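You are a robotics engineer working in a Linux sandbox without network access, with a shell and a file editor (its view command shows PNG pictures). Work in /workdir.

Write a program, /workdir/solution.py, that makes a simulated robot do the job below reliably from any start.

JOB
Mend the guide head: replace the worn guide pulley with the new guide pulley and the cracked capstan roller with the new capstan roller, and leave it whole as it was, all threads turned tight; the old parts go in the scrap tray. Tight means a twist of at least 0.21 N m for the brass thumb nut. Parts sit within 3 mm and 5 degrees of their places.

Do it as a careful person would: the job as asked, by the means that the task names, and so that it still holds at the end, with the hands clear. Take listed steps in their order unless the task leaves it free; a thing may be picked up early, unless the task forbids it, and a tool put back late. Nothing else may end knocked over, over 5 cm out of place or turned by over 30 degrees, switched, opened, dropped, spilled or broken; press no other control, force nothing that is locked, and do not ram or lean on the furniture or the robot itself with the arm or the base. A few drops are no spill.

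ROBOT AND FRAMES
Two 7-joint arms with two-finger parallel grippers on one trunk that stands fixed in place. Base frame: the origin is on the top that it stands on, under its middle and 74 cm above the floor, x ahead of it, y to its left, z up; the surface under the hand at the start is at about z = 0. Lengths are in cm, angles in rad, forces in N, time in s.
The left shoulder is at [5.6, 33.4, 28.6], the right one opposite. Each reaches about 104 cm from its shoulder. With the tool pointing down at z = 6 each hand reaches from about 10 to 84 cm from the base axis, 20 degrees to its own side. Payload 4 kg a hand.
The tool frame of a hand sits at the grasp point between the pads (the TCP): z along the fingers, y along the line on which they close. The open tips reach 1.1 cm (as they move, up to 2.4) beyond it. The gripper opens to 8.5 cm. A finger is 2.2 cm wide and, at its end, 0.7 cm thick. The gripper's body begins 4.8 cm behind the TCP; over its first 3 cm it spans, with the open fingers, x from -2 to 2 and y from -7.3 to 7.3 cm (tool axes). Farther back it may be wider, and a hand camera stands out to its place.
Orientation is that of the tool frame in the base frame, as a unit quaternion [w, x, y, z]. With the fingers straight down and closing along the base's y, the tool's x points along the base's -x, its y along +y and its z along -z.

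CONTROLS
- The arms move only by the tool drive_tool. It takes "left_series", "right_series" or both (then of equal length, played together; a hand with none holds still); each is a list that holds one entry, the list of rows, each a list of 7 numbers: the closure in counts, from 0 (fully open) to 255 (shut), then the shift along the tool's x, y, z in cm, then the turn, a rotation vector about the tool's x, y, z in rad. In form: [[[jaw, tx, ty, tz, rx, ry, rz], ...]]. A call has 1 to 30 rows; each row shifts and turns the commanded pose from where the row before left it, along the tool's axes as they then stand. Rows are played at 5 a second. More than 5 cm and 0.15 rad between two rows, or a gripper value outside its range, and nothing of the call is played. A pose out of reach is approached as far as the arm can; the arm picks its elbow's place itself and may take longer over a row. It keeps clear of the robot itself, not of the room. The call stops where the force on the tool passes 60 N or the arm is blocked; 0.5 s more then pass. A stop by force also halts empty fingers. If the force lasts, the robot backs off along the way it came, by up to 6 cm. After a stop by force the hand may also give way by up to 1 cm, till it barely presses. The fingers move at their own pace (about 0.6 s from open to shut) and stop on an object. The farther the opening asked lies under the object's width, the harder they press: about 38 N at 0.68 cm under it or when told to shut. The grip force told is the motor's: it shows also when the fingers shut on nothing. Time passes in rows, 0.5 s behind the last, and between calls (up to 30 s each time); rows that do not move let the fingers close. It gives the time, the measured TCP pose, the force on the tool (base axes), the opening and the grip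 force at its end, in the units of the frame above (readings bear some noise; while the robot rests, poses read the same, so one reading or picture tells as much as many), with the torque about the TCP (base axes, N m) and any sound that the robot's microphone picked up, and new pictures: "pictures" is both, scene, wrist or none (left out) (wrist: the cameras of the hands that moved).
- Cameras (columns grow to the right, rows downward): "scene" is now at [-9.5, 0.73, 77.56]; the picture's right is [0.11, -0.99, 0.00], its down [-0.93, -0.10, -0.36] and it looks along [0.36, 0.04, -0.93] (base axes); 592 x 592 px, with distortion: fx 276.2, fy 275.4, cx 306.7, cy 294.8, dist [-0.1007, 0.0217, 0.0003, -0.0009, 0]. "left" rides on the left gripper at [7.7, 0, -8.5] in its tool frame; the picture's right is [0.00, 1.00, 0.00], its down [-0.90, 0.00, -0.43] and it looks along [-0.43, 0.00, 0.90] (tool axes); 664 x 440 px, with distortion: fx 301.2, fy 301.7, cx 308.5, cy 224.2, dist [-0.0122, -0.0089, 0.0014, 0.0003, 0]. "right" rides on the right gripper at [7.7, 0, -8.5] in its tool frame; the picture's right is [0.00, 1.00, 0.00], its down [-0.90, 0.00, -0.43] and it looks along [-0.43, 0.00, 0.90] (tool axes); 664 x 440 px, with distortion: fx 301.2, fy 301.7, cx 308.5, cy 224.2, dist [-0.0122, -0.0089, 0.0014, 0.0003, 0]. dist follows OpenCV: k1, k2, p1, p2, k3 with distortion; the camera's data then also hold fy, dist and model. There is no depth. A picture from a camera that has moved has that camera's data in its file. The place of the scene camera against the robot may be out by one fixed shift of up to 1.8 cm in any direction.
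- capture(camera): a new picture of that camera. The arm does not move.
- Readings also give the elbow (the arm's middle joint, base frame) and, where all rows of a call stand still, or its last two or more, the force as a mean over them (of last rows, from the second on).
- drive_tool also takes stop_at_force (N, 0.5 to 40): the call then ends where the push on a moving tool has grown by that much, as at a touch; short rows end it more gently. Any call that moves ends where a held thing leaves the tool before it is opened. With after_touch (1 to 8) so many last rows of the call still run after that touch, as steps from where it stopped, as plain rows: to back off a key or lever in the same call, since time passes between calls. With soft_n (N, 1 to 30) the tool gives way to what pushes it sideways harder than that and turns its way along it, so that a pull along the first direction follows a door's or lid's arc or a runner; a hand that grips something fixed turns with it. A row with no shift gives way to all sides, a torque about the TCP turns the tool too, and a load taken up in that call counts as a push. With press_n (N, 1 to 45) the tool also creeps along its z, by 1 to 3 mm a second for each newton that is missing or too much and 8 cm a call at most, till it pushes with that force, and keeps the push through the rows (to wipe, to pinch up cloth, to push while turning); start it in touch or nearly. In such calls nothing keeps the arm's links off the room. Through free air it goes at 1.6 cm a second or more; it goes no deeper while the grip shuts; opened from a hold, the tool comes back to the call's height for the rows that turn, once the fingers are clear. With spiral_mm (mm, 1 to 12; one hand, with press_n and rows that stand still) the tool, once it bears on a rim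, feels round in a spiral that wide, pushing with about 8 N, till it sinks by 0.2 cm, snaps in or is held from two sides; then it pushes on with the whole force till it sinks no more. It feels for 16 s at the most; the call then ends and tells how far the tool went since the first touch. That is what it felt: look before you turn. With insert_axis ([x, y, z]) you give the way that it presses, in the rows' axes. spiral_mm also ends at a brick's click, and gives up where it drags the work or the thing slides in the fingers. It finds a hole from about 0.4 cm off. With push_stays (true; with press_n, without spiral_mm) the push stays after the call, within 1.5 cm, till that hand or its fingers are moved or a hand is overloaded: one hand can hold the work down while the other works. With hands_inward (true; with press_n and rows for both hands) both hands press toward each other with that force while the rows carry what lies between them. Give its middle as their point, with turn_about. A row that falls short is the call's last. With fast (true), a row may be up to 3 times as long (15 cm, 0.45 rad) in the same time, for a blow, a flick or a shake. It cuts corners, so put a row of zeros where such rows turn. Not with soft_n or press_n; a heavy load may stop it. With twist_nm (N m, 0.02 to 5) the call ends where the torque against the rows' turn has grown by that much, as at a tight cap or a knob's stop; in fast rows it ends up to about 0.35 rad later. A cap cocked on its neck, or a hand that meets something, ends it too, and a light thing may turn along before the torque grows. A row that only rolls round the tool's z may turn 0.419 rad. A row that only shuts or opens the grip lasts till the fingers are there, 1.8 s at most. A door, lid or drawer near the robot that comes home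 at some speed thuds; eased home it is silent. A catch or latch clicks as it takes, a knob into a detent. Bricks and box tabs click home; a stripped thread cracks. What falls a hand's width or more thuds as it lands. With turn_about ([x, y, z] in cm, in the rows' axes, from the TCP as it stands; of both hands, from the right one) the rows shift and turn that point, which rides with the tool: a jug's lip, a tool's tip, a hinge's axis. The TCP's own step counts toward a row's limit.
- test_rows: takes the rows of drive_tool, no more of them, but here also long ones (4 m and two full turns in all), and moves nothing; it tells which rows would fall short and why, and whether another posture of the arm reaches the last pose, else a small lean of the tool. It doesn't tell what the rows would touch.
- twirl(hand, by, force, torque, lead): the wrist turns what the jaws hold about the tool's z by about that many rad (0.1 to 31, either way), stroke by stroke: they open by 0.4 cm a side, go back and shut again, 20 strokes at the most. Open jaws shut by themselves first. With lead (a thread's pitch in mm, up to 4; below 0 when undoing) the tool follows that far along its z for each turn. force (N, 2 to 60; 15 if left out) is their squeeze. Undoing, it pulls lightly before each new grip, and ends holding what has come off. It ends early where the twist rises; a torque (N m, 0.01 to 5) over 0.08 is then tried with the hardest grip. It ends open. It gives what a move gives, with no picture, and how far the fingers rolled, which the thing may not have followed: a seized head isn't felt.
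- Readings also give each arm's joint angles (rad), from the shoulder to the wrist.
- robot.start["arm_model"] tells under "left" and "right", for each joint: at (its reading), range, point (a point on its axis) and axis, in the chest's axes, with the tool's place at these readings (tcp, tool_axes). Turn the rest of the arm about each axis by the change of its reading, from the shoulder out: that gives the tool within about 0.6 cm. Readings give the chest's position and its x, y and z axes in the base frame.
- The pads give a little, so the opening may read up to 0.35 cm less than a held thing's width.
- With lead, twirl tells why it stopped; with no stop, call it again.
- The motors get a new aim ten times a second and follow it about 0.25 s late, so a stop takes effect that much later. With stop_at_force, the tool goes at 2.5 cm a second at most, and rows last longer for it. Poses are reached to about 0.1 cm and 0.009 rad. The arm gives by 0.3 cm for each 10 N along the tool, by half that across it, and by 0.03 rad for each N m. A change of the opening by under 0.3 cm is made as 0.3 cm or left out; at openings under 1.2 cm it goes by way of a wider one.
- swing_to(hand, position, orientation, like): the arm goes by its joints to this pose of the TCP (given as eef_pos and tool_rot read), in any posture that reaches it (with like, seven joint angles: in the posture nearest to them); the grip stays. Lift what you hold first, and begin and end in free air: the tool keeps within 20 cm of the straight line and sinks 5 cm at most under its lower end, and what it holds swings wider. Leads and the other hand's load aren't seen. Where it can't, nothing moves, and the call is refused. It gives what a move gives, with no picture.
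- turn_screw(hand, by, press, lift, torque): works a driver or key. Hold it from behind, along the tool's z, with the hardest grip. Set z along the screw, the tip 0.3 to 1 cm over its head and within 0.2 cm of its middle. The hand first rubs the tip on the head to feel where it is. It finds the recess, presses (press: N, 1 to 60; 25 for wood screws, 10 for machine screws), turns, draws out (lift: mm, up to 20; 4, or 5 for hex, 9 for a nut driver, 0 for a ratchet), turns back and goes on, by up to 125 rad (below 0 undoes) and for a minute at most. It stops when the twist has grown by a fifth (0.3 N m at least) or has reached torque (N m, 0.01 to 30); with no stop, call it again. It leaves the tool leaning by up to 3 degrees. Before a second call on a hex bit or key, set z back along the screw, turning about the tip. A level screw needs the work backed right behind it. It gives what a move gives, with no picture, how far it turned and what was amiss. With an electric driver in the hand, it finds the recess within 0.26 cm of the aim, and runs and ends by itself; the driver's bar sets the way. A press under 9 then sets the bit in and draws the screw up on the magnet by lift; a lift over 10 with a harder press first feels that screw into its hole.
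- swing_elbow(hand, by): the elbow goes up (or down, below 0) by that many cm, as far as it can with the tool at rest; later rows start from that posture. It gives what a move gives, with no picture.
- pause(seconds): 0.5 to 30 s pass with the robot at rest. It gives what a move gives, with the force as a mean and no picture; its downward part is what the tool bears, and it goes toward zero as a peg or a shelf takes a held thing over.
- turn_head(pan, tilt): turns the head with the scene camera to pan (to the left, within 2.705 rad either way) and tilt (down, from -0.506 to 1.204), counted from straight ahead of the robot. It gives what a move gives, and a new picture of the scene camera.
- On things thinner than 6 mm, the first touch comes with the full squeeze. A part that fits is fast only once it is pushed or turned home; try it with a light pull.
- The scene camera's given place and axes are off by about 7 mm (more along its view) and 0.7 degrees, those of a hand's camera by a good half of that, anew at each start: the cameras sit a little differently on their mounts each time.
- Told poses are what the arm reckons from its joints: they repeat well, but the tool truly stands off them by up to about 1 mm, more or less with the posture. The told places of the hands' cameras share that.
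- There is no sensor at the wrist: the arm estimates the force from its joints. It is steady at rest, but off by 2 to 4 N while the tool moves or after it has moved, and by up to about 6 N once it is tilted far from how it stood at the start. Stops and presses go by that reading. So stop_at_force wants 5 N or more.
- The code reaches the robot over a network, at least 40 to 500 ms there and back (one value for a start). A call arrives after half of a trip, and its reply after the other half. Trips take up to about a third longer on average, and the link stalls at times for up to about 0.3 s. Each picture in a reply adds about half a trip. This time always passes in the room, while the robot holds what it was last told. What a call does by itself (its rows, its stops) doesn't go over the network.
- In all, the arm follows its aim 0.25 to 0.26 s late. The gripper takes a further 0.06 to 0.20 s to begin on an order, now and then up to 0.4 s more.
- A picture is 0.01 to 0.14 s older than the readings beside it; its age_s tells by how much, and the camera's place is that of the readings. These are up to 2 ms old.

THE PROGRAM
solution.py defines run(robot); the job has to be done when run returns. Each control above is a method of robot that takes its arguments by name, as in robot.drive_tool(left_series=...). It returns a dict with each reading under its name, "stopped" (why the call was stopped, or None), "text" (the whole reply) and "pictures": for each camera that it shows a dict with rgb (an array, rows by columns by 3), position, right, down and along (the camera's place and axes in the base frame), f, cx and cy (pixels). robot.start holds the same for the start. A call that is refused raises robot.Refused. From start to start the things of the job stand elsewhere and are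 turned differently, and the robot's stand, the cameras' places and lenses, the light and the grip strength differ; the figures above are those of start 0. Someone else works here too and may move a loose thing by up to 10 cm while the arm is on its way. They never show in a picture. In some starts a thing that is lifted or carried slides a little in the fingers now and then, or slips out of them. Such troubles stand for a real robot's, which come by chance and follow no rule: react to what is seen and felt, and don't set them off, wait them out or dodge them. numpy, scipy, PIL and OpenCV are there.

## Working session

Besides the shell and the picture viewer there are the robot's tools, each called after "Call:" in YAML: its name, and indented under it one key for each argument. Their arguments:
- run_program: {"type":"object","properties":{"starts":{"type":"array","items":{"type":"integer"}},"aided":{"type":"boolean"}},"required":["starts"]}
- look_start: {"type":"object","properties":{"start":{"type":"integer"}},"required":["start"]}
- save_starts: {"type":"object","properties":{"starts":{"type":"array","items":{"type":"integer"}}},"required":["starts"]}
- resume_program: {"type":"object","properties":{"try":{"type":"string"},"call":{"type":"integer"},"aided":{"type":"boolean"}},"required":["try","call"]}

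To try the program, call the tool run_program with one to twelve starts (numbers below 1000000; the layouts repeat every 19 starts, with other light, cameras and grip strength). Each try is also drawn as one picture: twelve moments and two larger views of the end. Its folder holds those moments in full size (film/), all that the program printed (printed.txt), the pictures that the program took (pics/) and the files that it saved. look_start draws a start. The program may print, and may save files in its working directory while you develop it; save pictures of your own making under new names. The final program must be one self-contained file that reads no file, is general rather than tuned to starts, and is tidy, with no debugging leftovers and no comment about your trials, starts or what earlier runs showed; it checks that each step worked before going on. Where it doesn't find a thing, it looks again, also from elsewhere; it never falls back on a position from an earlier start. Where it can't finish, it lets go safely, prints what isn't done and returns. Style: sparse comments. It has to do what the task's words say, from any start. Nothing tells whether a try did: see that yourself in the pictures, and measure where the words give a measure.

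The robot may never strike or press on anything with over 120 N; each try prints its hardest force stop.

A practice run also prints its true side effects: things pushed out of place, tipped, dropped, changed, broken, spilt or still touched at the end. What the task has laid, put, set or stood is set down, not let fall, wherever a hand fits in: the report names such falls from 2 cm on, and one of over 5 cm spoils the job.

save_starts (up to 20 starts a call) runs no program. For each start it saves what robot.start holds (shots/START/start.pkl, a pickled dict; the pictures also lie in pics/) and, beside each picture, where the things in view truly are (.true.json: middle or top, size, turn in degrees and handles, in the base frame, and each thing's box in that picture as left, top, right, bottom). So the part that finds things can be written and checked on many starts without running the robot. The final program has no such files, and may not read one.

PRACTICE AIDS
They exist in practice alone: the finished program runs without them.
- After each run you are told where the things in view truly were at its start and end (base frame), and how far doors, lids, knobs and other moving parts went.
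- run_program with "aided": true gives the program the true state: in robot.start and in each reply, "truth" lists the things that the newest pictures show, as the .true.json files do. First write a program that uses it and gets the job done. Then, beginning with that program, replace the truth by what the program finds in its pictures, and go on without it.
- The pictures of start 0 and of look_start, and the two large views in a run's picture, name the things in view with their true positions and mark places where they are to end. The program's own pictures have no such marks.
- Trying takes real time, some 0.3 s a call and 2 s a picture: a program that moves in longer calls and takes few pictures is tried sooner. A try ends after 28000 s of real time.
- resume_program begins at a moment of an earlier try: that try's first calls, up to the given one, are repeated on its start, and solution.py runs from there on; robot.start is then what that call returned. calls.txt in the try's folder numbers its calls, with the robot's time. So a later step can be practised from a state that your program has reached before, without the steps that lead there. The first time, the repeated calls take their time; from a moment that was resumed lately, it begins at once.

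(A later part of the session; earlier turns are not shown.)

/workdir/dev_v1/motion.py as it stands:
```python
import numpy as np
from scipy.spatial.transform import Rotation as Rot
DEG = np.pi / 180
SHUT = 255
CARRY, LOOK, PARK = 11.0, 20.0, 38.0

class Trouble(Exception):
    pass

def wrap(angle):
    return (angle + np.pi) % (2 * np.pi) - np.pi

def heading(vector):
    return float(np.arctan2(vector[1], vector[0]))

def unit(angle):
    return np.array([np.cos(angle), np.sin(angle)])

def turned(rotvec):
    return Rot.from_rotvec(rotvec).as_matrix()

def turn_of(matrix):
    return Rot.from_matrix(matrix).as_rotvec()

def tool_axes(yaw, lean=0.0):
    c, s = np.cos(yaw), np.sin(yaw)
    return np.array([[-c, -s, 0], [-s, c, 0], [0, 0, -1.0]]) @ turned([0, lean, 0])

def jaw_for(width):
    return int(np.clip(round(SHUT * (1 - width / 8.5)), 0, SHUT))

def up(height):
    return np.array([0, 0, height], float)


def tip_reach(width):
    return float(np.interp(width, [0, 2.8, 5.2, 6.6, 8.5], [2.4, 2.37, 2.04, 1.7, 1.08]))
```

```bash
cd /workdir; ls dev; cat dev/build.py; wc -l dev/{motion,vision,hand,job}.py; cat dev/motion.py
```

```text
L
__pycache__
build.py
data.py
debug.py
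fake.py
geo.py
hand.py
job.py
lib0.py
lib1.py
lint.py
mont.py
motion.py
py
stress.py
sub.py
vision.py
import re,sys
names=['motion','vision','hand','job']
body=[]
for n in names:
    lines=[l for l in open(f'/workdir/dev/{n}.py').read().split('\n') if not re.match(r'(import|from) ',l)]
    body.append('\n'.join(lines).strip())
head='''import contextlib
import itertools
from collections import namedtuple

import cv2
import numpy as np
from scipy import ndimage
from scipy.optimize import least_squares
from scipy.spatial.transform import Rotation as Rot

'''
text=head+'\n\n\n'.join(body)+'\n'
if 'debug' in sys.argv: text+='\n\n'+open('/workdir/dev/debug.py').read()
for extra in sys.argv[1:]:
    if extra.endswith('.py'): text+='\n\n'+open(extra).read()
open('/workdir/solution.py','w').write(text)
compile(text,'solution.py','exec')
   42 dev/motion.py
  452 dev/vision.py
  210 dev/hand.py
  992 dev/job.py
 1696 total
import numpy as np
from scipy.spatial.transform import Rotation as Rot
DEG = np.pi / 180
SHUT = 255
CARRY, CLOSE, LOOK, PARK = 9.6, 11.0, 20.0, 38.0
UPPER_ARM, FOREARM, HAND_LENGTH = 42.5, 31.0, 31.0
BENCH_MIDDLE = np.array([25.0, 0.0])

class Trouble(Exception):
    pass

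def wrap(angle):
    return (angle + np.pi) % (2 * np.pi) - np.pi

def heading(vector):
    return float(np.arctan2(vector[1], vector[0]))

def unit(angle):
    return np.array([np.cos(angle), np.sin(angle)])

def turned(rotvec):
    return Rot.from_rotvec(rotvec).as_matrix()

def turn_of(matrix):
    return Rot.from_matrix(matrix).as_rotvec()

def tool_axes(yaw, lean=0.0):
    c, s = np.cos(yaw), np.sin(yaw)
    return np.array([[-c, -s, 0], [-s, c, 0], [0, 0, -1.0]]) @ turned([0, lean, 0])

def tilt_of(axes):
    return float(np.arccos(np.clip(axes[2, 2], -1, 1)))

def jaw_for(width):
    return int(np.clip(round(SHUT * (1 - width / 8.5)), 0, SHUT))

def up(height):
    return np.array([0, 0, height], float)


def tip_reach(width):
    return float(np.interp(width, [0, 2.8, 5.2, 6.6, 8.5], [2.4, 2.37, 2.04, 1.7, 1.08]))
```

```bash
cd /workdir; cat dev/vision.py
```

```text
import itertools
from collections import namedtuple

import cv2
import numpy as np
from scipy import ndimage
from scipy.optimize import least_squares
from motion import *

# Sizes in cm. A part's own frame has its origin in the middle of its foot.
SCREWS = np.array([[a * 10.5, b * 3.4, 0.88] for a in (-1, 1) for b in (-1, 1)])
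SCREW_RINGS = (0.16, 0.38, 0.62), (0, 1, 0)
HUB_RINGS = (0.45, 0.62, 0.92, 1.1), (None, 1, 0, 1)
PIN_PITCH, STUD_PITCH = 5.8, 10.0


def grid(centre, reach, height, cell):
    steps = np.arange(-round(reach / cell), round(reach / cell) + 1) * cell
    return np.stack(np.broadcast_arrays(centre[0] + steps[:, None], centre[1] + steps, float(height)), -1)


class View:
    """A picture with its camera; `fix` corrects the camera's told place and axes."""

    def __init__(self, picture, fix):
        rgb = np.asarray(picture['rgb'], np.float32)[..., :3]
        pixels = rgb[::6, ::6].reshape(-1, 3)
        pale = pixels[np.ptp(pixels, axis=1) < 0.3 * pixels.max(1)]
        ranked = pale[np.argsort(pale.sum(1))]
        self.rgb = rgb / np.median(ranked[len(ranked) // 3:], axis=0)
        u, _, vt = np.linalg.svd(np.array([picture['right'], picture['down'], picture['along']], float).T)
        self.told = np.array(picture['position'], float), u @ vt
        self.focal = np.array([picture['f'], picture.get('fy', picture['f'])])
        self.middle = np.array([picture['cx'], picture['cy']])
        self.lens = np.array(picture.get('dist', np.zeros(5)), float)
        self.adjust(fix)

    def adjust(self, fix):
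        self.eye = self.told[0] + self.told[1] @ fix[:3]
        self.axes = self.told[1] @ turned(fix[3:])
        return self

    def project(self, points):
        local = (np.asarray(points, float) - self.eye) @ self.axes
        depth = np.maximum(local[..., 2], 1e-3)
        x, y = local[..., 0] / depth, local[..., 1] / depth
        r = x * x + y * y
        k1, k2, p1, p2, k3 = self.lens
        gain = 1 + r * (k1 + r * (k2 + r * k3))
        pixels = np.stack([x * gain + 2 * p1 * x * y + p2 * (r + 2 * x * x),
                           y * gain + p1 * (r + 2 * y * y) + 2 * p2 * x * y], -1) * self.focal + self.middle
        pixels[r > 3] = -1e3
        return pixels

    def sees(self, points, margin=3):
        pixels = self.project(points)
        return np.all((pixels > margin) & (pixels < np.array(self.rgb.shape[1::-1]) - 1 - margin), -1)

    def sample(self, pixels):
        pixels = pixels.astype(np.float32)
        colours = cv2.remap(self.rgb, pixels[..., 0], pixels[..., 1], cv2.INTER_CUBIC, borderMode=cv2.BORDER_REPLICATE)
        return np.maximum(colours, 0)

    def colours(self, points):
        return self.sample(self.project(points)[None])[0]

    def plan(self, centre, reach, height, cell):
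        """The picture laid onto a level plane, and the points of its cells."""
        points = grid(centre, reach, height, cell)
        return self.sample(self.project(points)), points


def grey(rgb):
    return rgb.mean(-1)


def warmth(rgb):
    return (rgb[..., 0] - rgb[..., 2]) / (rgb[..., 0] + rgb[..., 2] + 0.15)


def brassiness(rgb):
    return warmth(rgb) + np.clip(rgb[..., 0] - 1.1, 0, 0.4)


def blueness(rgb):
    return -warmth(rgb)


def redness(rgb):
    return (rgb[..., 0] - rgb[..., 1]) / (rgb[..., 0] + rgb[..., 1] + 0.15)


def likeness(image, radii, levels, cell):
    """Correlation of every spot of a plan with a pattern of rings; a first level of None is left open."""
    steps = np.arange(-int(radii[-1] / cell), int(radii[-1] / cell) + 1) * cell
    r = np.hypot(steps[:, None], steps)
    mask = (r <= radii[-1]) & ((r >= radii[0]) | (levels[0] is not None))
    levels = [levels[1] if levels[0] is None else levels[0], *levels[1:]]
    pattern = sum((outer - inner) * np.clip((r - radius) / (1.5 * cell) + 0.5, 0, 1)
                  for radius, inner, outer in zip(radii, levels, levels[1:]))
    pattern = (pattern - pattern[mask].mean()) / pattern[mask].std()
    weights = mask / mask.sum()
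    image = image.astype(float)
    mean, square, product = (cv2.filter2D(a, -1, b) for a, b in
                             ((image, weights), (image * image, weights), (image, weights * pattern)))
    return product / np.sqrt(np.maximum(square - mean * mean, 0) + 0.03 ** 2)


def peaks(view, score, points, least, most=12):
    """Local maxima of a score, best first, placed between the cells."""
    cell = points[1, 0, 0] - points[0, 0, 0]
    tops = (score == ndimage.maximum_filter(score, max(3, int(1.5 / cell)))) & (score > least)
    tops[[0, -1]] = tops[:, [0, -1]] = False
    found = []
    for i, j in sorted(np.argwhere(tops), key=lambda at: -score[tuple(at)]):
        point = points[i, j].copy()
        for axis, (a, b, c) in enumerate((score[i - 1:i + 2, j], score[i, j - 1:j + 2])):
            point[axis] += cell * 0.5 * (a - c) / min(a - 2 * b + c, -1e-6)
        if view.sees(point, 8):
            found.append((point, float(score[i, j])))
    return found[:most]


def patches(mask, points, lengths, widths):
    """Oblong patches of a mask within the given sizes, as (centre, heading, length) of the long side."""
    labels, count = ndimage.label(ndimage.binary_opening(mask))
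    found = []
    for label in range(1, count + 1):
        centre, size, angle = cv2.minAreaRect(points[labels == label][:, :2].astype(np.float32))
        if lengths[0] < max(size) < lengths[1] and widths[0] < min(size) < widths[1]:
            found.append((np.array(centre), (angle + 90 * (size[1] > size[0])) * DEG, max(size)))
    return found


def blue_strips(view, centre, reach, height, lengths):
    """Patches that may be the bar; glare can leave it only faintly blue."""
    image, points = view.plan(centre, reach, height, 0.2)
    tone = blueness(image) * view.sees(points, 0)
    found = []
    for level in (0.1, 0.2, 0.35):
        found += [patch for patch in patches(tone > level, points, lengths, (0.8, 4.8))
                  if all(np.linalg.norm(patch[0] - other[0]) > 0.5 for other in found)]
    return found


def placed(pose, local):
    """Points of a level thing whose pose is (x, y, heading)."""
    return np.asarray(local, float) @ turned([0, 0, pose[2]]).T + [pose[0], pose[1], 0]


def find_screws(view, pose, reach):
    found = []
    for index, guess in enumerate(placed(pose, SCREWS)):
        image, points = view.plan(guess, reach + 0.6, guess[2], 0.04)
        for point, _ in peaks(view, likeness(grey(image), *SCREW_RINGS, 0.04), points, 0.78, 1):
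            if np.linalg.norm(point - guess) < reach:
                found.append((view, index, view.project(point)))
    return found


def ring(radius, height, count=40, along=0.0):
    normals = np.array([[*unit(a), 0] for a in np.arange(count) * 2 * np.pi / count])
    return radius * normals + [along, 0, height], normals


def rim(half, corner):
    sides = []
    for axis in (0, 1):
        across = half[1 - axis] - corner
        for sign in (-1, 1):
            normal = sign * np.eye(3)[axis]
            sides += [(half[axis] * normal + t * np.eye(3)[1 - axis], normal)
                      for t in np.linspace(-across, across, max(5, int(across * 4)))]
    return tuple(np.array(a) for a in zip(*sides))


# An outline has a row for each point: its place, its tangent, its outward direction, and whether
# the shape's tone rises (1), falls (-1) or just changes (0) that way.
def edge(points, normals, sense, face=0):
    return np.column_stack([points, np.cross(up(1), normals), normals + up(face), np.full(len(points), sense)])


def prism(eye, points, normals, foot, top, sense):
    facing = np.sum(normals * (eye - points), 1) > 0
    return np.vstack([edge(points + up(height), normals, sense, face)[facing != (face * (eye[2] - height) > 0)]
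                      for height, face in ((foot, -1), (top, 1))])


def cylinder(eye, radius, foot, top, sense):
    rows, offset = [prism(eye, *ring(radius, 0, int(radius * 20 + 20)), foot, top, sense)], np.linalg.norm(eye[:2])
    if offset > max(abs(eye[2]), radius):
        for side in (-1, 1):
            normal = np.append(unit(heading(eye) + side * np.arccos(radius / offset)), 0)
            rows += [[*(radius * normal + up(z)), *up(1), *normal, sense] for z in np.arange(foot + 0.2, top - 0.1, 0.2)]
    return np.vstack(rows)


def open_face(eye, height):
    """The heights of those faces of a flat part that the eye sees at a fair angle."""
    return [z for z, face in ((0, -1), (height, 1)) if face * (eye[2] - z) > 0.3 * np.linalg.norm(eye)]


def hub_outline(eye):
    return np.vstack([np.empty((0, 10))] + [edge(*ring(radius, z), sense) for z in open_face(eye, 2.2)
                                            for radius, sense in ((0.624, -1), (0.92, 1))])


def roller_outline(radius):
    return lambda eye: np.vstack([cylinder(eye, radius, 0, 2.2, 0), hub_outline(eye)[::2]])


def nut_top(eye):
    return edge(*ring(1.28, 1.5, 60), 0)


def nut_outline(eye):
    rows = [cylinder(eye, 1.35, 0.5, 1.47, -1)]
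    collar = cylinder(eye, 0.8, 0, 0.5, 0)
    collar = collar[collar[:, 2] < 0.5]
    if eye[2] > 0.5:
        points = collar[:, :3]
        through = points + (eye - points) * (0.5 - points[:, 2:]) / (eye[2] - points[:, 2:])
        collar = collar[np.linalg.norm(through[:, :2], axis=1) > 1.55]
    for z in open_face(eye, 1.5):
        top = nut_top(eye)[::2]
        rows.append(top[top[:, 6:9] @ eye > 0.25 * np.linalg.norm(eye)] if z else edge(*ring(0.3, 0, 12), 0))
    return np.vstack([*rows, collar])


def bar_outline(eye):
    holes = [edge(*ring(radius, z, 24, along), 0) for z in open_face(eye, 1.0)
             for pitch, radius in ((0, 0.455), (PIN_PITCH, 0.455), (STUD_PITCH, 0.35)) for along in {pitch, -pitch}]
    return np.vstack([prism(eye, *rim((11.4, 1.2), 0.3), 0, 0.95, -1), *holes])


def tray_outline(eye):
    return prism(eye, *rim((8.0, 6.0), 1.5), 0, 3.5, -1)


# A footprint is a box of half sides `half`, rounded by `radius`; `grip` is the TCP's height over the foot.
# `outline` holds the crisp edges of a part that lies flat, `body` all that shows from any side.
Shape = namedtuple('Shape', 'half radius height width grip outline body tone')
NUT = Shape((0, 0), 1.4, 1.5, 2.7, 2.6, nut_top, nut_outline, brassiness)
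PULLEY = Shape((0, 0), 2.4, 2.2, 4.72, 2.4, hub_outline, roller_outline(2.37), grey)
CAPSTAN = Shape((0, 0), 2.6, 2.2, 5.12, 2.4, hub_outline, roller_outline(2.58), grey)
BAR = Shape((10.2, 0), 1.2, 1.0, 2.4, 2.55, bar_outline, bar_outline, blueness)
TRAY = Shape((7.0, 5.0), 1.0, 3.5, None, None, tray_outline, tray_outline, redness)


def middle_of(shape, origin, axes):
    return origin + axes[:, 2] * shape.height / 2


def hang_of(shape, axes):
    """How far a part's lowest point lies under its origin."""
    return shape.half[0] * abs(axes[2, 0]) + shape.radius * np.hypot(*axes[2, :2]) - min(0, axes[2, 2] * shape.height)


def draw_outline(view, origin, axes, outline):
    """The rows of an outline that are in the picture, their pixels, and the outward directions there."""
    rows = outline(axes.T @ (view.eye - origin))
    rows = rows[view.sees(origin + rows[:, :3] @ axes.T)]
    pixels, ahead, outside = (view.project(origin + (rows[:, :3] + 0.02 * step) @ axes.T)
                              for step in (0, rows[:, 3:6], rows[:, 6:9]))
    across = (ahead - pixels)[:, ::-1] * [1, -1] / np.linalg.norm(ahead - pixels + 1e-9, axis=1)[:, None]
    return rows, pixels, across * np.sign(np.sum(across * (outside - pixels), 1))[:, None]


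def trace_edges(view, origin, axes, outline, tone, reach):
    """For each point of an outline: the picture's normal, the edge found along it, and whether there is one."""
    rows, pixels, across = draw_outline(view, origin, axes, outline)
    if len(rows) < 12:
        return None
    sense, along = rows[:, 9:], across[:, ::-1] * [1, -1]
    offsets = np.arange(-reach - 1.5, reach + 1.6, 0.5)
    strip = pixels[:, None] + offsets[:, None] * across[:, None]
    colours = np.mean([view.sample(strip + k * along[:, None]) for k in (-1, 0, 1)], 0)
    tones = tone(colours)
    right_way = np.clip(sense * (tones[:, 4:] - tones[:, :-4]) / 0.04, 0, 1)
    slope = np.abs(colours[:, 4:] - colours[:, :-4]).mean(-1) * np.where(sense == 0, 1, right_way)
    offsets = offsets[2:-2]
    crest = (slope[:, 1:-1] >= np.maximum(slope[:, :-2], slope[:, 2:])) & (slope[:, 1:-1] > 0.04)
    best = 1 + np.argmax(crest * (slope * np.exp(-0.5 * (offsets / reach) ** 2))[:, 1:-1], 1)
    a, b, c = (slope[np.arange(len(best)), best + k] for k in (-1, 0, 1))
    shift = offsets[best] + 0.5 * np.clip(0.5 * (a - c) / np.minimum(a - 2 * b + c, -1e-6), -1, 1)
    return view, rows[:, :3], across, pixels + shift[:, None] * across, crest.any(1)


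Fit = namedtuple('Fit', 'origin axes agreement points')


def fit_outline(views, origin, axes, outline, tone, spread, frame=np.eye(3), reaches=(6, 3, 2)):
    """Moves a pose till its outline lies on the pictures' edges. `spread` is the leeway of the three
    shifts and three turns in `frame`. Tells what share of how many points agrees."""
    spread = np.array(spread, float)
    free = spread > 0

    def pose(values):
        change = np.zeros(6)
        change[free] = values * spread[free]
        return origin + frame @ change[:3], turned(frame @ change[3:]) @ axes

    def misses(values):
        where, how = pose(values)
        return np.concatenate([np.sum((view.project(where + local @ how.T) - edges) * across, 1)
                               for view, local, across, edges, _ in traces])

    values = np.zeros(free.sum())
    for reach in reaches:
        traces = list(filter(None, (trace_edges(view, *pose(values), outline, tone, reach) for view in views)))
        if not traces:
            return Fit(origin, axes, 0.0, 0)
        strong = np.concatenate([trace[-1] for trace in traces])
        values = least_squares(lambda v: np.append(misses(v)[strong], 0.5 * v), values,
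                               loss='soft_l1' if reach > 3 else 'cauchy', f_scale=0.6).x
    return Fit(*pose(values), float(np.mean(strong & (np.abs(misses(values)) < 1.0))), len(strong))


def edge_nearness(view):
    """For each of twelve directions, how near each pixel is to an edge that faces that way."""
    image = cv2.GaussianBlur(np.sqrt(view.rgb), (0, 0), 0.9)
    slopes = np.stack(np.gradient(image, axis=(1, 0)))
    channel = np.argmax(np.hypot(*slopes), -1)
    dx, dy = np.take_along_axis(slopes, channel[None, ..., None], -1)[..., 0]
    edges = cv2.Canny(np.int16(dx * 1e4), np.int16(dy * 1e4), 80, 160, L2gradient=True) > 0
    facing = np.arctan2(dy, dx)
    gaps = [cv2.distanceTransform(np.uint8(~edges | (np.abs(np.cos(facing - k * np.pi / 12)) < 0.95)), cv2.DIST_L2, 3)
            for k in range(12)]
    return np.exp(-0.5 * (np.minimum(gaps, 20) / 2.2) ** 2)


def disc_poses(views, shape, centre, reach, floors, taken):
    """Likely poses of a round part that lies anyhow near a point, but at none of the places taken.
    They are the best few for each tilt, the flat ones first."""
    centre = np.append(centre[:2], 0)
    spots = grid(centre, reach, 0, 0.25).reshape(-1, 3)
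    nearness = [edge_nearness(view) for view in views]

    def best_place(axes, floor):
        rest = np.append(-axes[:2, 2] * shape.height / 2, floor + hang_of(shape, axes))
        middles = middle_of(shape, spots + rest, axes)
        score = -1e3 * np.sum(np.linalg.norm(middles[:, None] - taken, axis=2) < 1.5, 1)
        for view, near in zip(views, nearness):
            _, pixels, across = draw_outline(view, centre + rest, axes, shape.body)
            moved = pixels[::2] + (view.project(spots + rest) - view.project(centre + rest))[:, None]
            at = np.clip(np.round(moved), 0, np.array(near.shape[:0:-1]) - 1).astype(int)
            way = np.round(np.arctan2(across[::2, 1], across[::2, 0]) * 12 / np.pi).astype(int) % 12
            score += np.sum(near[way, at[..., 1], at[..., 0]] - 0.4, 1)
        return score.max(), spots[np.argmax(score)] + rest, axes

    poses = []
    for tilt in np.arange(0, 181 if shape is NUT else 91, 15) * DEG:
        turns = np.linspace(0, 2 * np.pi, max(1, round(np.sin(tilt) * 24)), endpoint=False)
        places = [best_place(turned(up(turn)) @ turned([0, tilt, 0]), floor) for turn in turns for floor in floors]
        poses += sorted(places, key=lambda pose: -pose[0])[:3]
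    return [pose[1:] for pose in sorted(poses, key=lambda pose: (tilt_of(pose[2]) > 0, -pose[0]))[:15]]


def bar_poses(views, centre):
    """Likely poses of the bar as it lies anyhow, from the lines of sight to its ends."""
    rays = []
    for view in views:
        for xy, turn, length in blue_strips(view, centre, 24, 1.0, (20, 28)):
            half = length / 2 * unit(turn)
            if rays and half @ (rays[0][1][1] - rays[0][1][0])[:2] < 0:
                half = -half
            ends = np.array([np.append(xy + sign * half, 1.0) for sign in (-1, 1)])
            if view.sees(ends, 5).all():
                rays.append((view.eye, ends))
                break
    if len(rays) < 2:
        return []
    ends = []
    for end in (0, 1):
        ways = [(points[end] - eye) / np.linalg.norm(points[end] - eye) for eye, points in rays]
        planes = [np.eye(3) - np.outer(way, way) for way in ways]
        ends.append(np.linalg.lstsq(sum(planes), sum(plane @ ray[0] for plane, ray in zip(planes, rays)), rcond=None)[0])
    span = ends[1] - ends[0]
    level = turned(up(heading(span))) @ turned([0, -np.arctan2(span[2], np.hypot(*span[:2])), 0])
    rolled = [level @ turned([roll * DEG, 0, 0]) for roll in (0, 30, -30, 60, -60, 90)]
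    return [(np.mean(ends, 0) - axes[:, 2] * BAR.height / 2, axes) for axes in rolled]


def bare_table(image, near, known=False):
    """The cells of a plan that show known things or the open table top, which fills most of the cells `near`."""
    smooth = np.log(cv2.GaussianBlur(image, (0, 0), 1.0) + 0.05)
    change = smooth - np.median(smooth[near], axis=0)
    slope = np.hypot(*np.gradient(grey(smooth)))
    plain = (np.ptp(change, axis=-1) < 0.07) & (grey(change) > -0.6) & (grey(change) < 0.15) & (slope < 0.05)
    labels, _ = ndimage.label(ndimage.binary_opening(plain | known, np.ones((3, 3)), iterations=2))
    return (labels > 0) & (labels == np.argmax(np.bincount(labels[near & (labels > 0)], minlength=1)))


def colour_name(colours):
    """Goes by the differences between the channels, which glare hardly changes."""
    red, green, blue = np.median(colours, axis=0)
    if red - blue < 0.12:
        return 'white' if red > 0.55 and red - blue > -0.3 else 'other'
    if green - blue < 0.2 * (red - green) - 0.05:
        return 'other'
    if red - green > max(0.27 + 0.17 * blue, 0.8 * (green - blue)):
        return 'orange'
    return 'yellow' if red > 0.97 or green - blue > 1.15 * (red - green) else 'brown'


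def seek_plate(view, guess, reach):
    """The plate's pose from the pattern of its corner screws, or None."""
    image, points = view.plan(guess, reach + 12, SCREWS[0, 2], 0.06)
    spots = np.array([point for point, _ in peaks(view, likeness(grey(image), *SCREW_RINGS, 0.06), points, 0.65, 30)])
    poses = []
    for a, b in itertools.permutations(spots, 2):
        turn = heading(b - a)
        if abs(np.linalg.norm(b - a) - 2 * SCREWS[-1, 0]) < 1.0 and np.cos(turn - guess[2]) > 0:
            for across in SCREWS[:2, 1]:
                pose = np.append((a + b)[:2] / 2 + across * unit(turn + np.pi / 2), guess[2] + wrap(turn - guess[2]))
                misses = np.linalg.norm(placed(pose, SCREWS)[:, None] - spots, axis=2).min(1)
                poses.append((np.minimum(misses, 0.7).sum(), np.sum(misses < 0.5), pose))
    _, count, pose = min(poses, key=lambda entry: entry[0], default=(0, 0, None))
    return pose if count >= 3 else None


def fit_plate(sightings, pose, fix, calibrate=False):
    """The plate's pose, and if asked the camera's correction too, from sightings of its screws."""
    def misses(values):
        screws = placed(values[:3], SCREWS)
        return np.concatenate([view.adjust(values[3:] if calibrate else fix).project(screws[index]) - pixel
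                               for view, index, pixel in sightings])

    start = np.append(pose, fix) if calibrate else pose
    leeway = np.array([3, 3, 0.1, 0.5, 0.5, 0.5, 0.008, 0.008, 0.008])[:len(start)]
    values = start
    for loss in ('soft_l1', 'cauchy'):
        values = least_squares(lambda v: np.append(misses(v), 0.3 * (v - start) / leeway), values,
                               loss=loss, f_scale=0.5, x_scale=leeway).x
    return values[:3], values[3:] if calibrate else fix, float(np.percentile(np.abs(misses(values)), 75))


def sight(view, shape, centre, reach, floor):
    """Rough poses of things of this shape that lie flat on a floor, as (origin, axes, colour)."""
    top = floor + shape.height
    if shape is BAR:
        return [(np.append(xy, floor), turned(up(turn)), 'blue')
                for xy, turn, _ in blue_strips(view, centre, reach + 12, top, (20, 26))]
    if shape is NUT:
        image, points = view.plan(centre, reach + 2, top - 0.3, 0.1)
        score = likeness(np.minimum(brassiness(image), 0.4), (1.4, 2.0), (1, 0), 0.1)
    else:
        image, points = view.plan(centre, reach + 1, top, 0.07)
        score = likeness(grey(image), *HUB_RINGS, 0.07)
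    body = ring(0.6 if shape is NUT else 1.7, 0)[0]
    return [(np.append(point[:2], floor), np.eye(3), colour_name(view.colours(point + body)))
            for point, _ in peaks(view, score, points, 0.55)]
```

```bash
cd /workdir; cat dev/hand.py; cat dev/debug.py
```

```text
import contextlib
from vision import *


class Hand:
    """One arm. `aim` is the pose it was last sent to, `pos` and `rot` are what it reads."""

    def __init__(self, robot, side, room_for):
        self.robot, self.side, self.room_for = robot, side, room_for
        model = robot.start['arm_model'][side]
        self.shoulder = np.add(model['point'][0][:2], robot.start['chest position'][:2])
        self.sense = -np.sign(np.dot(model['axis'][6], model['tool_axes'][2]))
        self.swivel = np.sign(model['axis'][0][2])
        self.shoulder_height = robot.start['chest position'][2]
        self.stuck = False
        self.fix = np.zeros(6)
        self.held = self.hold = self.span = None
        self.note(robot.start)
        self.jaw = jaw_for(self.width)
        self.trim(1.0)

    def note(self, reply):
        self.reply = reply
        self.pos = np.array(reply[self.side + '_eef_pos'], float)
        self.rot = Rot.from_quat(np.roll(reply[self.side + '_tool_rot'], -1)).as_matrix()
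        self.width = reply[self.side + '_width']
        self.force = np.array(reply[self.side + '_force'])
        self.moment = np.array(reply[self.side + '_moment'])
        self.joints = reply[self.side + '_joint angles']
        self.wrist = self.joints[6]

    def trim(self, share=0.6):
        """Counts a share of the arm's lag as part of its aim, so that the next move takes it out."""
        if share == 1.0:
            self.aim, self.aim_rot = self.pos.copy(), self.rot.copy()
        else:
            self.aim = self.aim + share * (self.pos - self.aim)
            self.aim_rot = turned(share * turn_of(self.rot @ self.aim_rot.T)) @ self.aim_rot

    def attitude(self):
        yaw = heading(self.aim_rot[:2, 1]) - np.pi / 2
        fingers = tool_axes(yaw).T @ self.aim_rot[:, 2]
        return yaw, float(np.arctan2(fingers[0], fingers[2]))

    def radius(self, point):
        return np.linalg.norm(np.asarray(point)[..., :2] - self.shoulder, axis=-1)

    def wrist_for(self, point, yaw):
        return wrap(np.pi + self.sense * (yaw - heading(point[:2] - self.shoulder)))

    def yaw_for(self, point, wrist):
        return heading(point[:2] - self.shoulder) + self.sense * (wrist - np.pi)

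    def rows(self, poses):
        rows, pos, rot = [], self.aim, self.aim_rot
        for next_pos, next_rot in poses:
            rows.append([self.jaw, *(rot.T @ (next_pos - pos)), *turn_of(rot.T @ next_rot)])
            pos, rot = next_pos, next_rot
        return rows

    def still(self, count=1):
        return [[self.jaw, 0, 0, 0, 0, 0, 0]] * count

    def series(self, rows):
        return {self.side + '_series': [[[float(value) for value in row] for row in rows]]}

    def drive(self, rows, **options):
        """Plays rows; gives the reason if they were stopped."""
        for first in range(0, len(rows), 30):
            batch = rows[first:first + 30]
            self.note(self.robot.drive_tool(**self.series(batch), **options))
            if self.reply['stopped'] or 'press_n' in options:
                self.trim(1.0)
            else:
                for row in batch:
                    self.aim = self.aim + self.aim_rot @ row[1:4]
                    self.aim_rot = self.aim_rot @ turned(row[4:])
            if self.held and self.width < self.span - 0.6:
                raise Trouble('it slipped out of the fingers')
            if self.reply['stopped']:
                return self.reply['stopped']
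        return None

    def line(self, target, rot=None, step=3.0, start=None):
        pos, first = start or (self.aim, self.aim_rot)
        turn = np.zeros(3) if rot is None else turn_of(rot @ first.T)
        count = int(np.ceil(max(np.linalg.norm(target - pos) / step, np.linalg.norm(turn) / 0.14, 1)))
        return [(pos + (target - pos) * k, turned(turn * k) @ first) for k in np.arange(1, count + 1) / count]

    def route(self, target, yaw, lean=0.0, height=CARRY):
        """Up, across at a safe height without passing close to the shoulder or the wrist's stop, and down."""
        height = max(self.aim[2], target[2], height)
        first, last = np.append(self.aim[:2], height), np.append(target[:2], height)
        marks = self.line(first) if height > self.aim[2] + 0.3 else []
        start_yaw, start_lean = self.attitude()
        rough = heading(last[:2] - self.shoulder) - heading(first[:2] - self.shoulder) \
            + self.sense * (self.wrist_for(last, yaw) - self.wrist)
        swing = rough + wrap(yaw - start_yaw - rough)
        nearest = min(self.radius(first), self.radius(last), 30)
        count = int(np.ceil(max(np.linalg.norm(last - first) / 3.3, np.hypot(swing, lean - start_lean) / 0.13, 1)))
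        for k in np.arange(1, count + 1) / count:
            point = first + k * (last - first)
            point[:2] = self.shoulder + (point[:2] - self.shoulder) * max(1, nearest / self.radius(point))
            marks.append((point, tool_axes(start_yaw + k * swing, start_lean + k * (lean - start_lean))))
        marks += self.line(target, start=marks[-1]) if height > target[2] + 0.01 else []
        poses = [(self.aim, self.aim_rot)]
        for pos, rot in marks:
            poses += self.line(self.at_ease(pos, rot) if pos[2] > CLOSE + 1 else pos, rot, 4.0, poses[-1])
        return poses[1:]

    def at_ease(self, pos, rot):
        """A point, moved so far that the arm is not stretched and the upper arm not upright, where it would spin."""
        wrist = pos - HAND_LENGTH * rot[:, 2]
        height, radius = wrist[2] - self.shoulder_height, self.radius(wrist)
        least = np.sqrt(max((FOREARM + 7) ** 2 - (height - UPPER_ARM) ** 2, 0))
        most = np.sqrt((UPPER_ARM + FOREARM - 2) ** 2 - height ** 2)
        return pos + (np.clip(radius, least, most) - radius) * np.append(unit(heading(wrist[:2] - self.shoulder)), 0)

    def reaches(self, poses):
        stride = int(np.ceil(len(poses) / 30))
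        rows = self.rows(poses[::-1][::stride][::-1])
        return 'short' not in self.robot.test_rows(**self.series(rows))['text']

    def follow(self, poses):
        stopped = self.drive(self.rows(poses))
        if stopped:
            self.stuck = True
            raise Trouble(f'the arm was stopped: {stopped}')
        if np.linalg.norm(self.pos - self.aim) > 0.7 or np.linalg.norm(turn_of(self.rot.T @ self.aim_rot)) > 3 * DEG:
            self.trim(1.0)
            self.stuck = True
            raise Trouble('the arm fell short')

    def travel(self, target, yaw, lean=0.0, height=CARRY):
        """Follows a route; an empty hand passes high over large things on the way."""
        if self.stuck:
            self.work_free()
        elif not self.held and self.is_twisted():
            self.untwist()
        self.trim()
        poses = self.route(target, yaw, lean, height)
        rooms = [self.room_for(*pose) for pose in poses]
        if not self.held and min(rooms) < min(0, rooms[0], rooms[-1]) - 0.5:
            poses = self.route(target, yaw, lean, PARK)
        self.follow(poses)

    def approach(self, target):
        """Goes straight towards a point, as far as the arm can."""
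        self.drive(self.rows(self.line(target)))
        self.trim(1.0)

    def work_free(self):
        self.stuck = False
        self.approach(np.append(self.aim[:2], max(self.aim[2], CARRY)))
        way = BENCH_MIDDLE - self.aim[:2]
        if self.aim[2] > CARRY - 1:
            self.approach(self.aim + np.append(way * 10 / max(10, np.linalg.norm(way)), 0))
        if not self.held:
            self.untwist()

    def is_twisted(self):
        """Leaning far can leave the elbow or the wrist turned over."""
        astray = wrap(self.wrist - self.wrist_for(self.pos, self.attitude()[0]))
        return abs(self.joints[2]) > 2.2 or self.joints[5] < 0.1 or abs(astray) > 1.4

    def untwist(self):
        """Swings the empty arm, high up, back into its usual posture."""
        self.approach(self.at_ease(np.append(self.aim[:2], PARK), self.aim_rot))
        azimuth = np.clip(heading(self.pos[:2] - self.shoulder), -45 * DEG, 45 * DEG)
        for radius, wrist in itertools.product((45, 55, 40), (np.clip(self.wrist, -2, 2), 0.0)):
            spot = np.append(self.shoulder + radius * unit(azimuth), PARK)
            turn = np.roll(Rot.from_matrix(tool_axes(self.yaw_for(spot, wrist))).as_quat(), 1)
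            with contextlib.suppress(self.robot.Refused):
                self.note(self.robot.swing_to(hand=self.side, position=spot.tolist(), orientation=turn.tolist(),
                                              like=[float(self.swivel * azimuth), 0.3, 0, 1.3, 0, 1.5, float(wrist)]))
                break
        self.trim(1.0)

    def shift(self, target, rot=None):
        self.trim()
        self.follow(self.line(target, rot))

    def feel(self, target, step=0.17, force=6):
        """Creeps to a point; tells whether something stopped the hand on the way."""
        return bool(self.drive(self.rows(self.line(target, step=step)), stop_at_force=force))

    def rise(self, height=CARRY):
        if self.aim[2] < height - 0.3:
            self.follow(self.line(np.append(self.aim[:2], height), step=2.0))

    def roll(self, angle, lift=0.0, per_row=0.4):
        """Rows that roll the upright hand, anticlockwise as seen from above."""
        count = int(np.ceil(abs(angle) / per_row))
        return [[self.jaw, 0, 0, -lift / count, 0, 0, -angle / count] for _ in range(count)]

    def orbit(self, angle, pivot, lift):
        """Poses that screw the hand about an upright axis, anticlockwise as seen from above."""
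        turns = [(k, turned(up(angle * k))) for k in np.linspace(0, 1, 35)[1:]]
        return [(pivot + turn @ (self.aim - pivot) + up(lift * k), turn @ self.aim_rot) for k, turn in turns]

    def set_jaws(self, jaw):
        self.jaw = jaw
        self.drive(self.still())

    def look(self):
        return View(self.robot.capture(camera=self.side)['pictures'][self.side], self.fix)

    def park(self):
        spot = np.append(self.shoulder + 42 * unit(np.sign(self.shoulder[1]) * 50 * DEG), PARK)
        self.travel(spot, self.yaw_for(spot, np.clip(self.wrist, -1.5, 1.5)))
# ---- development hooks
import pickle as _pk, traceback as _tb, time as _time, copy as _copy, os as _os
np.set_printoptions(precision=2, suppress=True, linewidth=220)
_F = open('log.txt', 'w'); _REC = []; _STATES = {}
RESUME = None
_TRUE = {'new guide pulley': 'guide pulley', 'sound guide pulley': 'guide pulley', 'new capstan roller': 'capstan roller'}
def _w(*a):
    _F.write(' '.join(f'{x:.2f}' if isinstance(x, (float, np.floating)) else str(x) for x in a) + '\n'); _F.flush()
class _Robot:
    def __init__(s, r): s.r = r; s.start = r.start; s.Refused = r.Refused; s.n = 0; s.t = 0; s.truth = r.start.get('truth') or []; s.pics = []
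    def __getattr__(s, name):
        def call(**kw):
            s.n += 1
            out = getattr(s.r, name)(**kw)
            s.t = out.get('t', s.t); s.truth = out.get('truth') or s.truth
            for cam, p in (out.get('pictures') or {}).items(): s.pics.append((s.n, cam))
            q = out.get('right_joint angles')
            if name == 'swing_to' or q and q[5] < 0.1: _w('   !', s.n, name, q, out.get('right_eef_pos'))
            extra = [l for l in out['text'].split('\n') if l and not l.startswith(('stops so far', 't:', 'left_', 'right_', 'chest', 'head', 'left joints', 'right joints'))]
            if name == 'drive_tool' and extra and not (len(extra) == 1 and 'changed by as much' in extra[0]): _w('   #', s.n, s.t, ' | '.join(extra)[:200], out.get('right_eef_pos'), out.get('left_eef_pos'))
            return out
        return call
_PK = ('mounted', 'seat', 'pos', 'axes', 'fallen'); _HK = ('fix', 'hold', 'span', 'jaw', 'aim', 'aim_rot', 'pos', 'rot', 'width', 'force', 'moment', 'wrist', 'shoulder', 'sense', 'joints')
class _Job(Job):
    done = -1
    def log(s, *a):
        if a[0] == 'STEP': s.done += 1
        if a[0] in ('STEP', 'RECOVER'): s.save()
        _w(f'[{s.robot.n} {s.robot.t:.0f}s]', *a)
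    def save(s):
        _STATES[s.robot.n] = _copy.deepcopy(dict(done=s.done, parts=[{k: v for k, v in vars(p).items() if k != 'shape'} for p in s.parts], hands=[{k: getattr(h, k) for k in _HK} for h in s.hands],
            held=[s.parts.index(h.held) if h.held else None for h in s.hands], hand=s.hands.index(s.hand), worker=s.hands.index(s.worker),
            job={k: v for k, v in vars(s).items() if k in ('plate', 'tray', 'scene_fix', 'clutter')}))
        _pk.dump((_STATES, s.table), open('states.pkl', 'wb'))
    def restore(s, folder, n):
        states, s.table = _pk.load(open(f'/workdir/runs/{folder}/states.pkl', 'rb')); st = states[n]
        s.table = (s.table[0], s.table[1], list(s.table[2]))
        if (s.table[2][1][:20] == 0).any():
            m = s.table[2][1] == 0; m[:110] = False; s.table[2][1] = ndimage.distance_transform_edt(~m) * 0.5
        for p, d in zip(s.parts, st['parts']): vars(p).update(d)
        for h, d, held in zip(s.hands, st['hands'], st['held']): vars(h).update(d); h.held = None if held is None else s.parts[held]
        s.hand, s.worker = s.hands[st['hand']], s.hands[st['worker']]; vars(s).update(st['job']); s.robot.n = n; s.first = st['done']; s.done = s.first - 1
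    first = 0
    def steps(s): return Job.steps(s)[s.first:]
    def true(s, part, origin, axes=np.eye(3)):
        c = [t for t in s.robot.truth if t['name'] == _TRUE.get(part.name, part.name) and 'centre' in t]
        if not c: return ''
        mid = middle_of(part.shape, origin, axes)
        t = min(c, key=lambda t: np.linalg.norm(np.array(t['centre']) - mid))
        return f"err {mid - t['centre']} tilt {t['tilt']} yaw {t['yaw']}"
    def rec(s, what, part, **kw):
        h = s.hand
        _REC.append(_copy.deepcopy(dict(what=what, name=part and part.name, n=s.robot.n, pic=len(s.robot.pics), side=h.side, pos=h.pos, rot=h.rot, fix=h.fix, width=h.width, hold=h.hold, plate=s.plate, tray=s.tray, truth=s.robot.truth, **kw)))
        _pk.dump(_REC, open('rec.pkl', 'wb'))
    def spot(s, view, part, centre, reach):
        ok = Job.spot(s, view, part, centre, reach)
        s.log('spot', part.name, ok, 'from z', s.hand.pos[2], *([part.pos, 'q', _Q[-1], s.true(part, part.pos)] if ok else [centre])); s.rec('spot', part, centre=centre, reach=reach, ok=ok, found=part.pos, axes=part.axes); return ok
    def study(s, part, point, reach):
        k = len(_Q); t = _time.time(); taken = [middle_of(o.shape, *s.pose_of(o)) for o in s.others(part)]; ok = Job.study(s, part, point, reach)
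        s.log('study', part.name, point, reach, ok, 'q', max(_Q[k:], default=0), *([middle_of(part.shape, part.pos, part.axes), part.axes[:, 2], 'fallen', part.fallen, s.true(part, part.pos, part.axes)] if ok else [s.true(part, point)]))
        s.rec('study', part, centre=point, reach=reach, ok=ok, found=part.pos, axes=part.axes, taken=taken); return ok
    def inspect(s, *a):
        before = s.hand.hold; ok = Job.inspect(s, *a); h = s.hand; o, a = h.hold
        s.log('inspect', ok, o, 'was', before[0], 'tilt', a[:2, 2] / DEG, 'q', _Q[-1], 'w', h.width, s.true(h.held, h.pos + h.rot @ o, h.rot @ a)); s.rec('inspect', h.held, before=before); return ok
    def measure_plate(s, part):
        b = s.plate.copy(); Job.measure_plate(s, part); s.log('plate', s.plate[:2], s.plate[2] / DEG, 'seat moved', (s.seat_of(part) - placed(b, part.seat))[:2])
    def survey(s):
        Job.survey(s); s.log('survey', s.plate, s.tray, s.worker.fix[:3], s.worker.fix[3:] / DEG, 'worn', s.seat_of(s.worn), s.pulley.pos, s.capstan.pos)
    def choose_grip(s, part):
        r = Job.choose_grip(s, part); s.log('grip', r.hand.side, 'turn', r.turn / DEG, 'lean', r.lean / DEG, 'along', r.along, 'open', r.opening, 'room', r.room, 'cost', r.cost); return r
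    def set_down(s, spot, yaw, lean):
        s.log('set_down', spot, yaw / DEG, 'lean', lean / DEG, s.clutter); Job.set_down(s, spot, yaw, lean)
    def check_seated(s, part):
        ok = Job.check_seated(s, part); s.log('check', part.name, ok, 'q', _Q[-1], s.true(part, s.seat_of(part))); s.rec('check', part); return ok
    def recover(s):
        s.log('RECOVER'); Job.recover(s)
_Q = [0]
_fit = fit_outline
def fit_outline(*a, **k):
    r = _fit(*a, **k); _Q.append(r[2]); return r
_print = print
def print(*a): _w('PRINT', *a); _print(*a)
def _make(robot):
    if RESUME: robot.start.setdefault('arm_model', _pk.load(open('/workdir/shots/0/start.pkl', 'rb'))['arm_model'])
    job = _Job(_Robot(robot))
    if RESUME: job.restore(*RESUME)
    return job
def run(robot):
    job = _make(robot)
    if RESUME: Job.recover(job)
    job.run()
```

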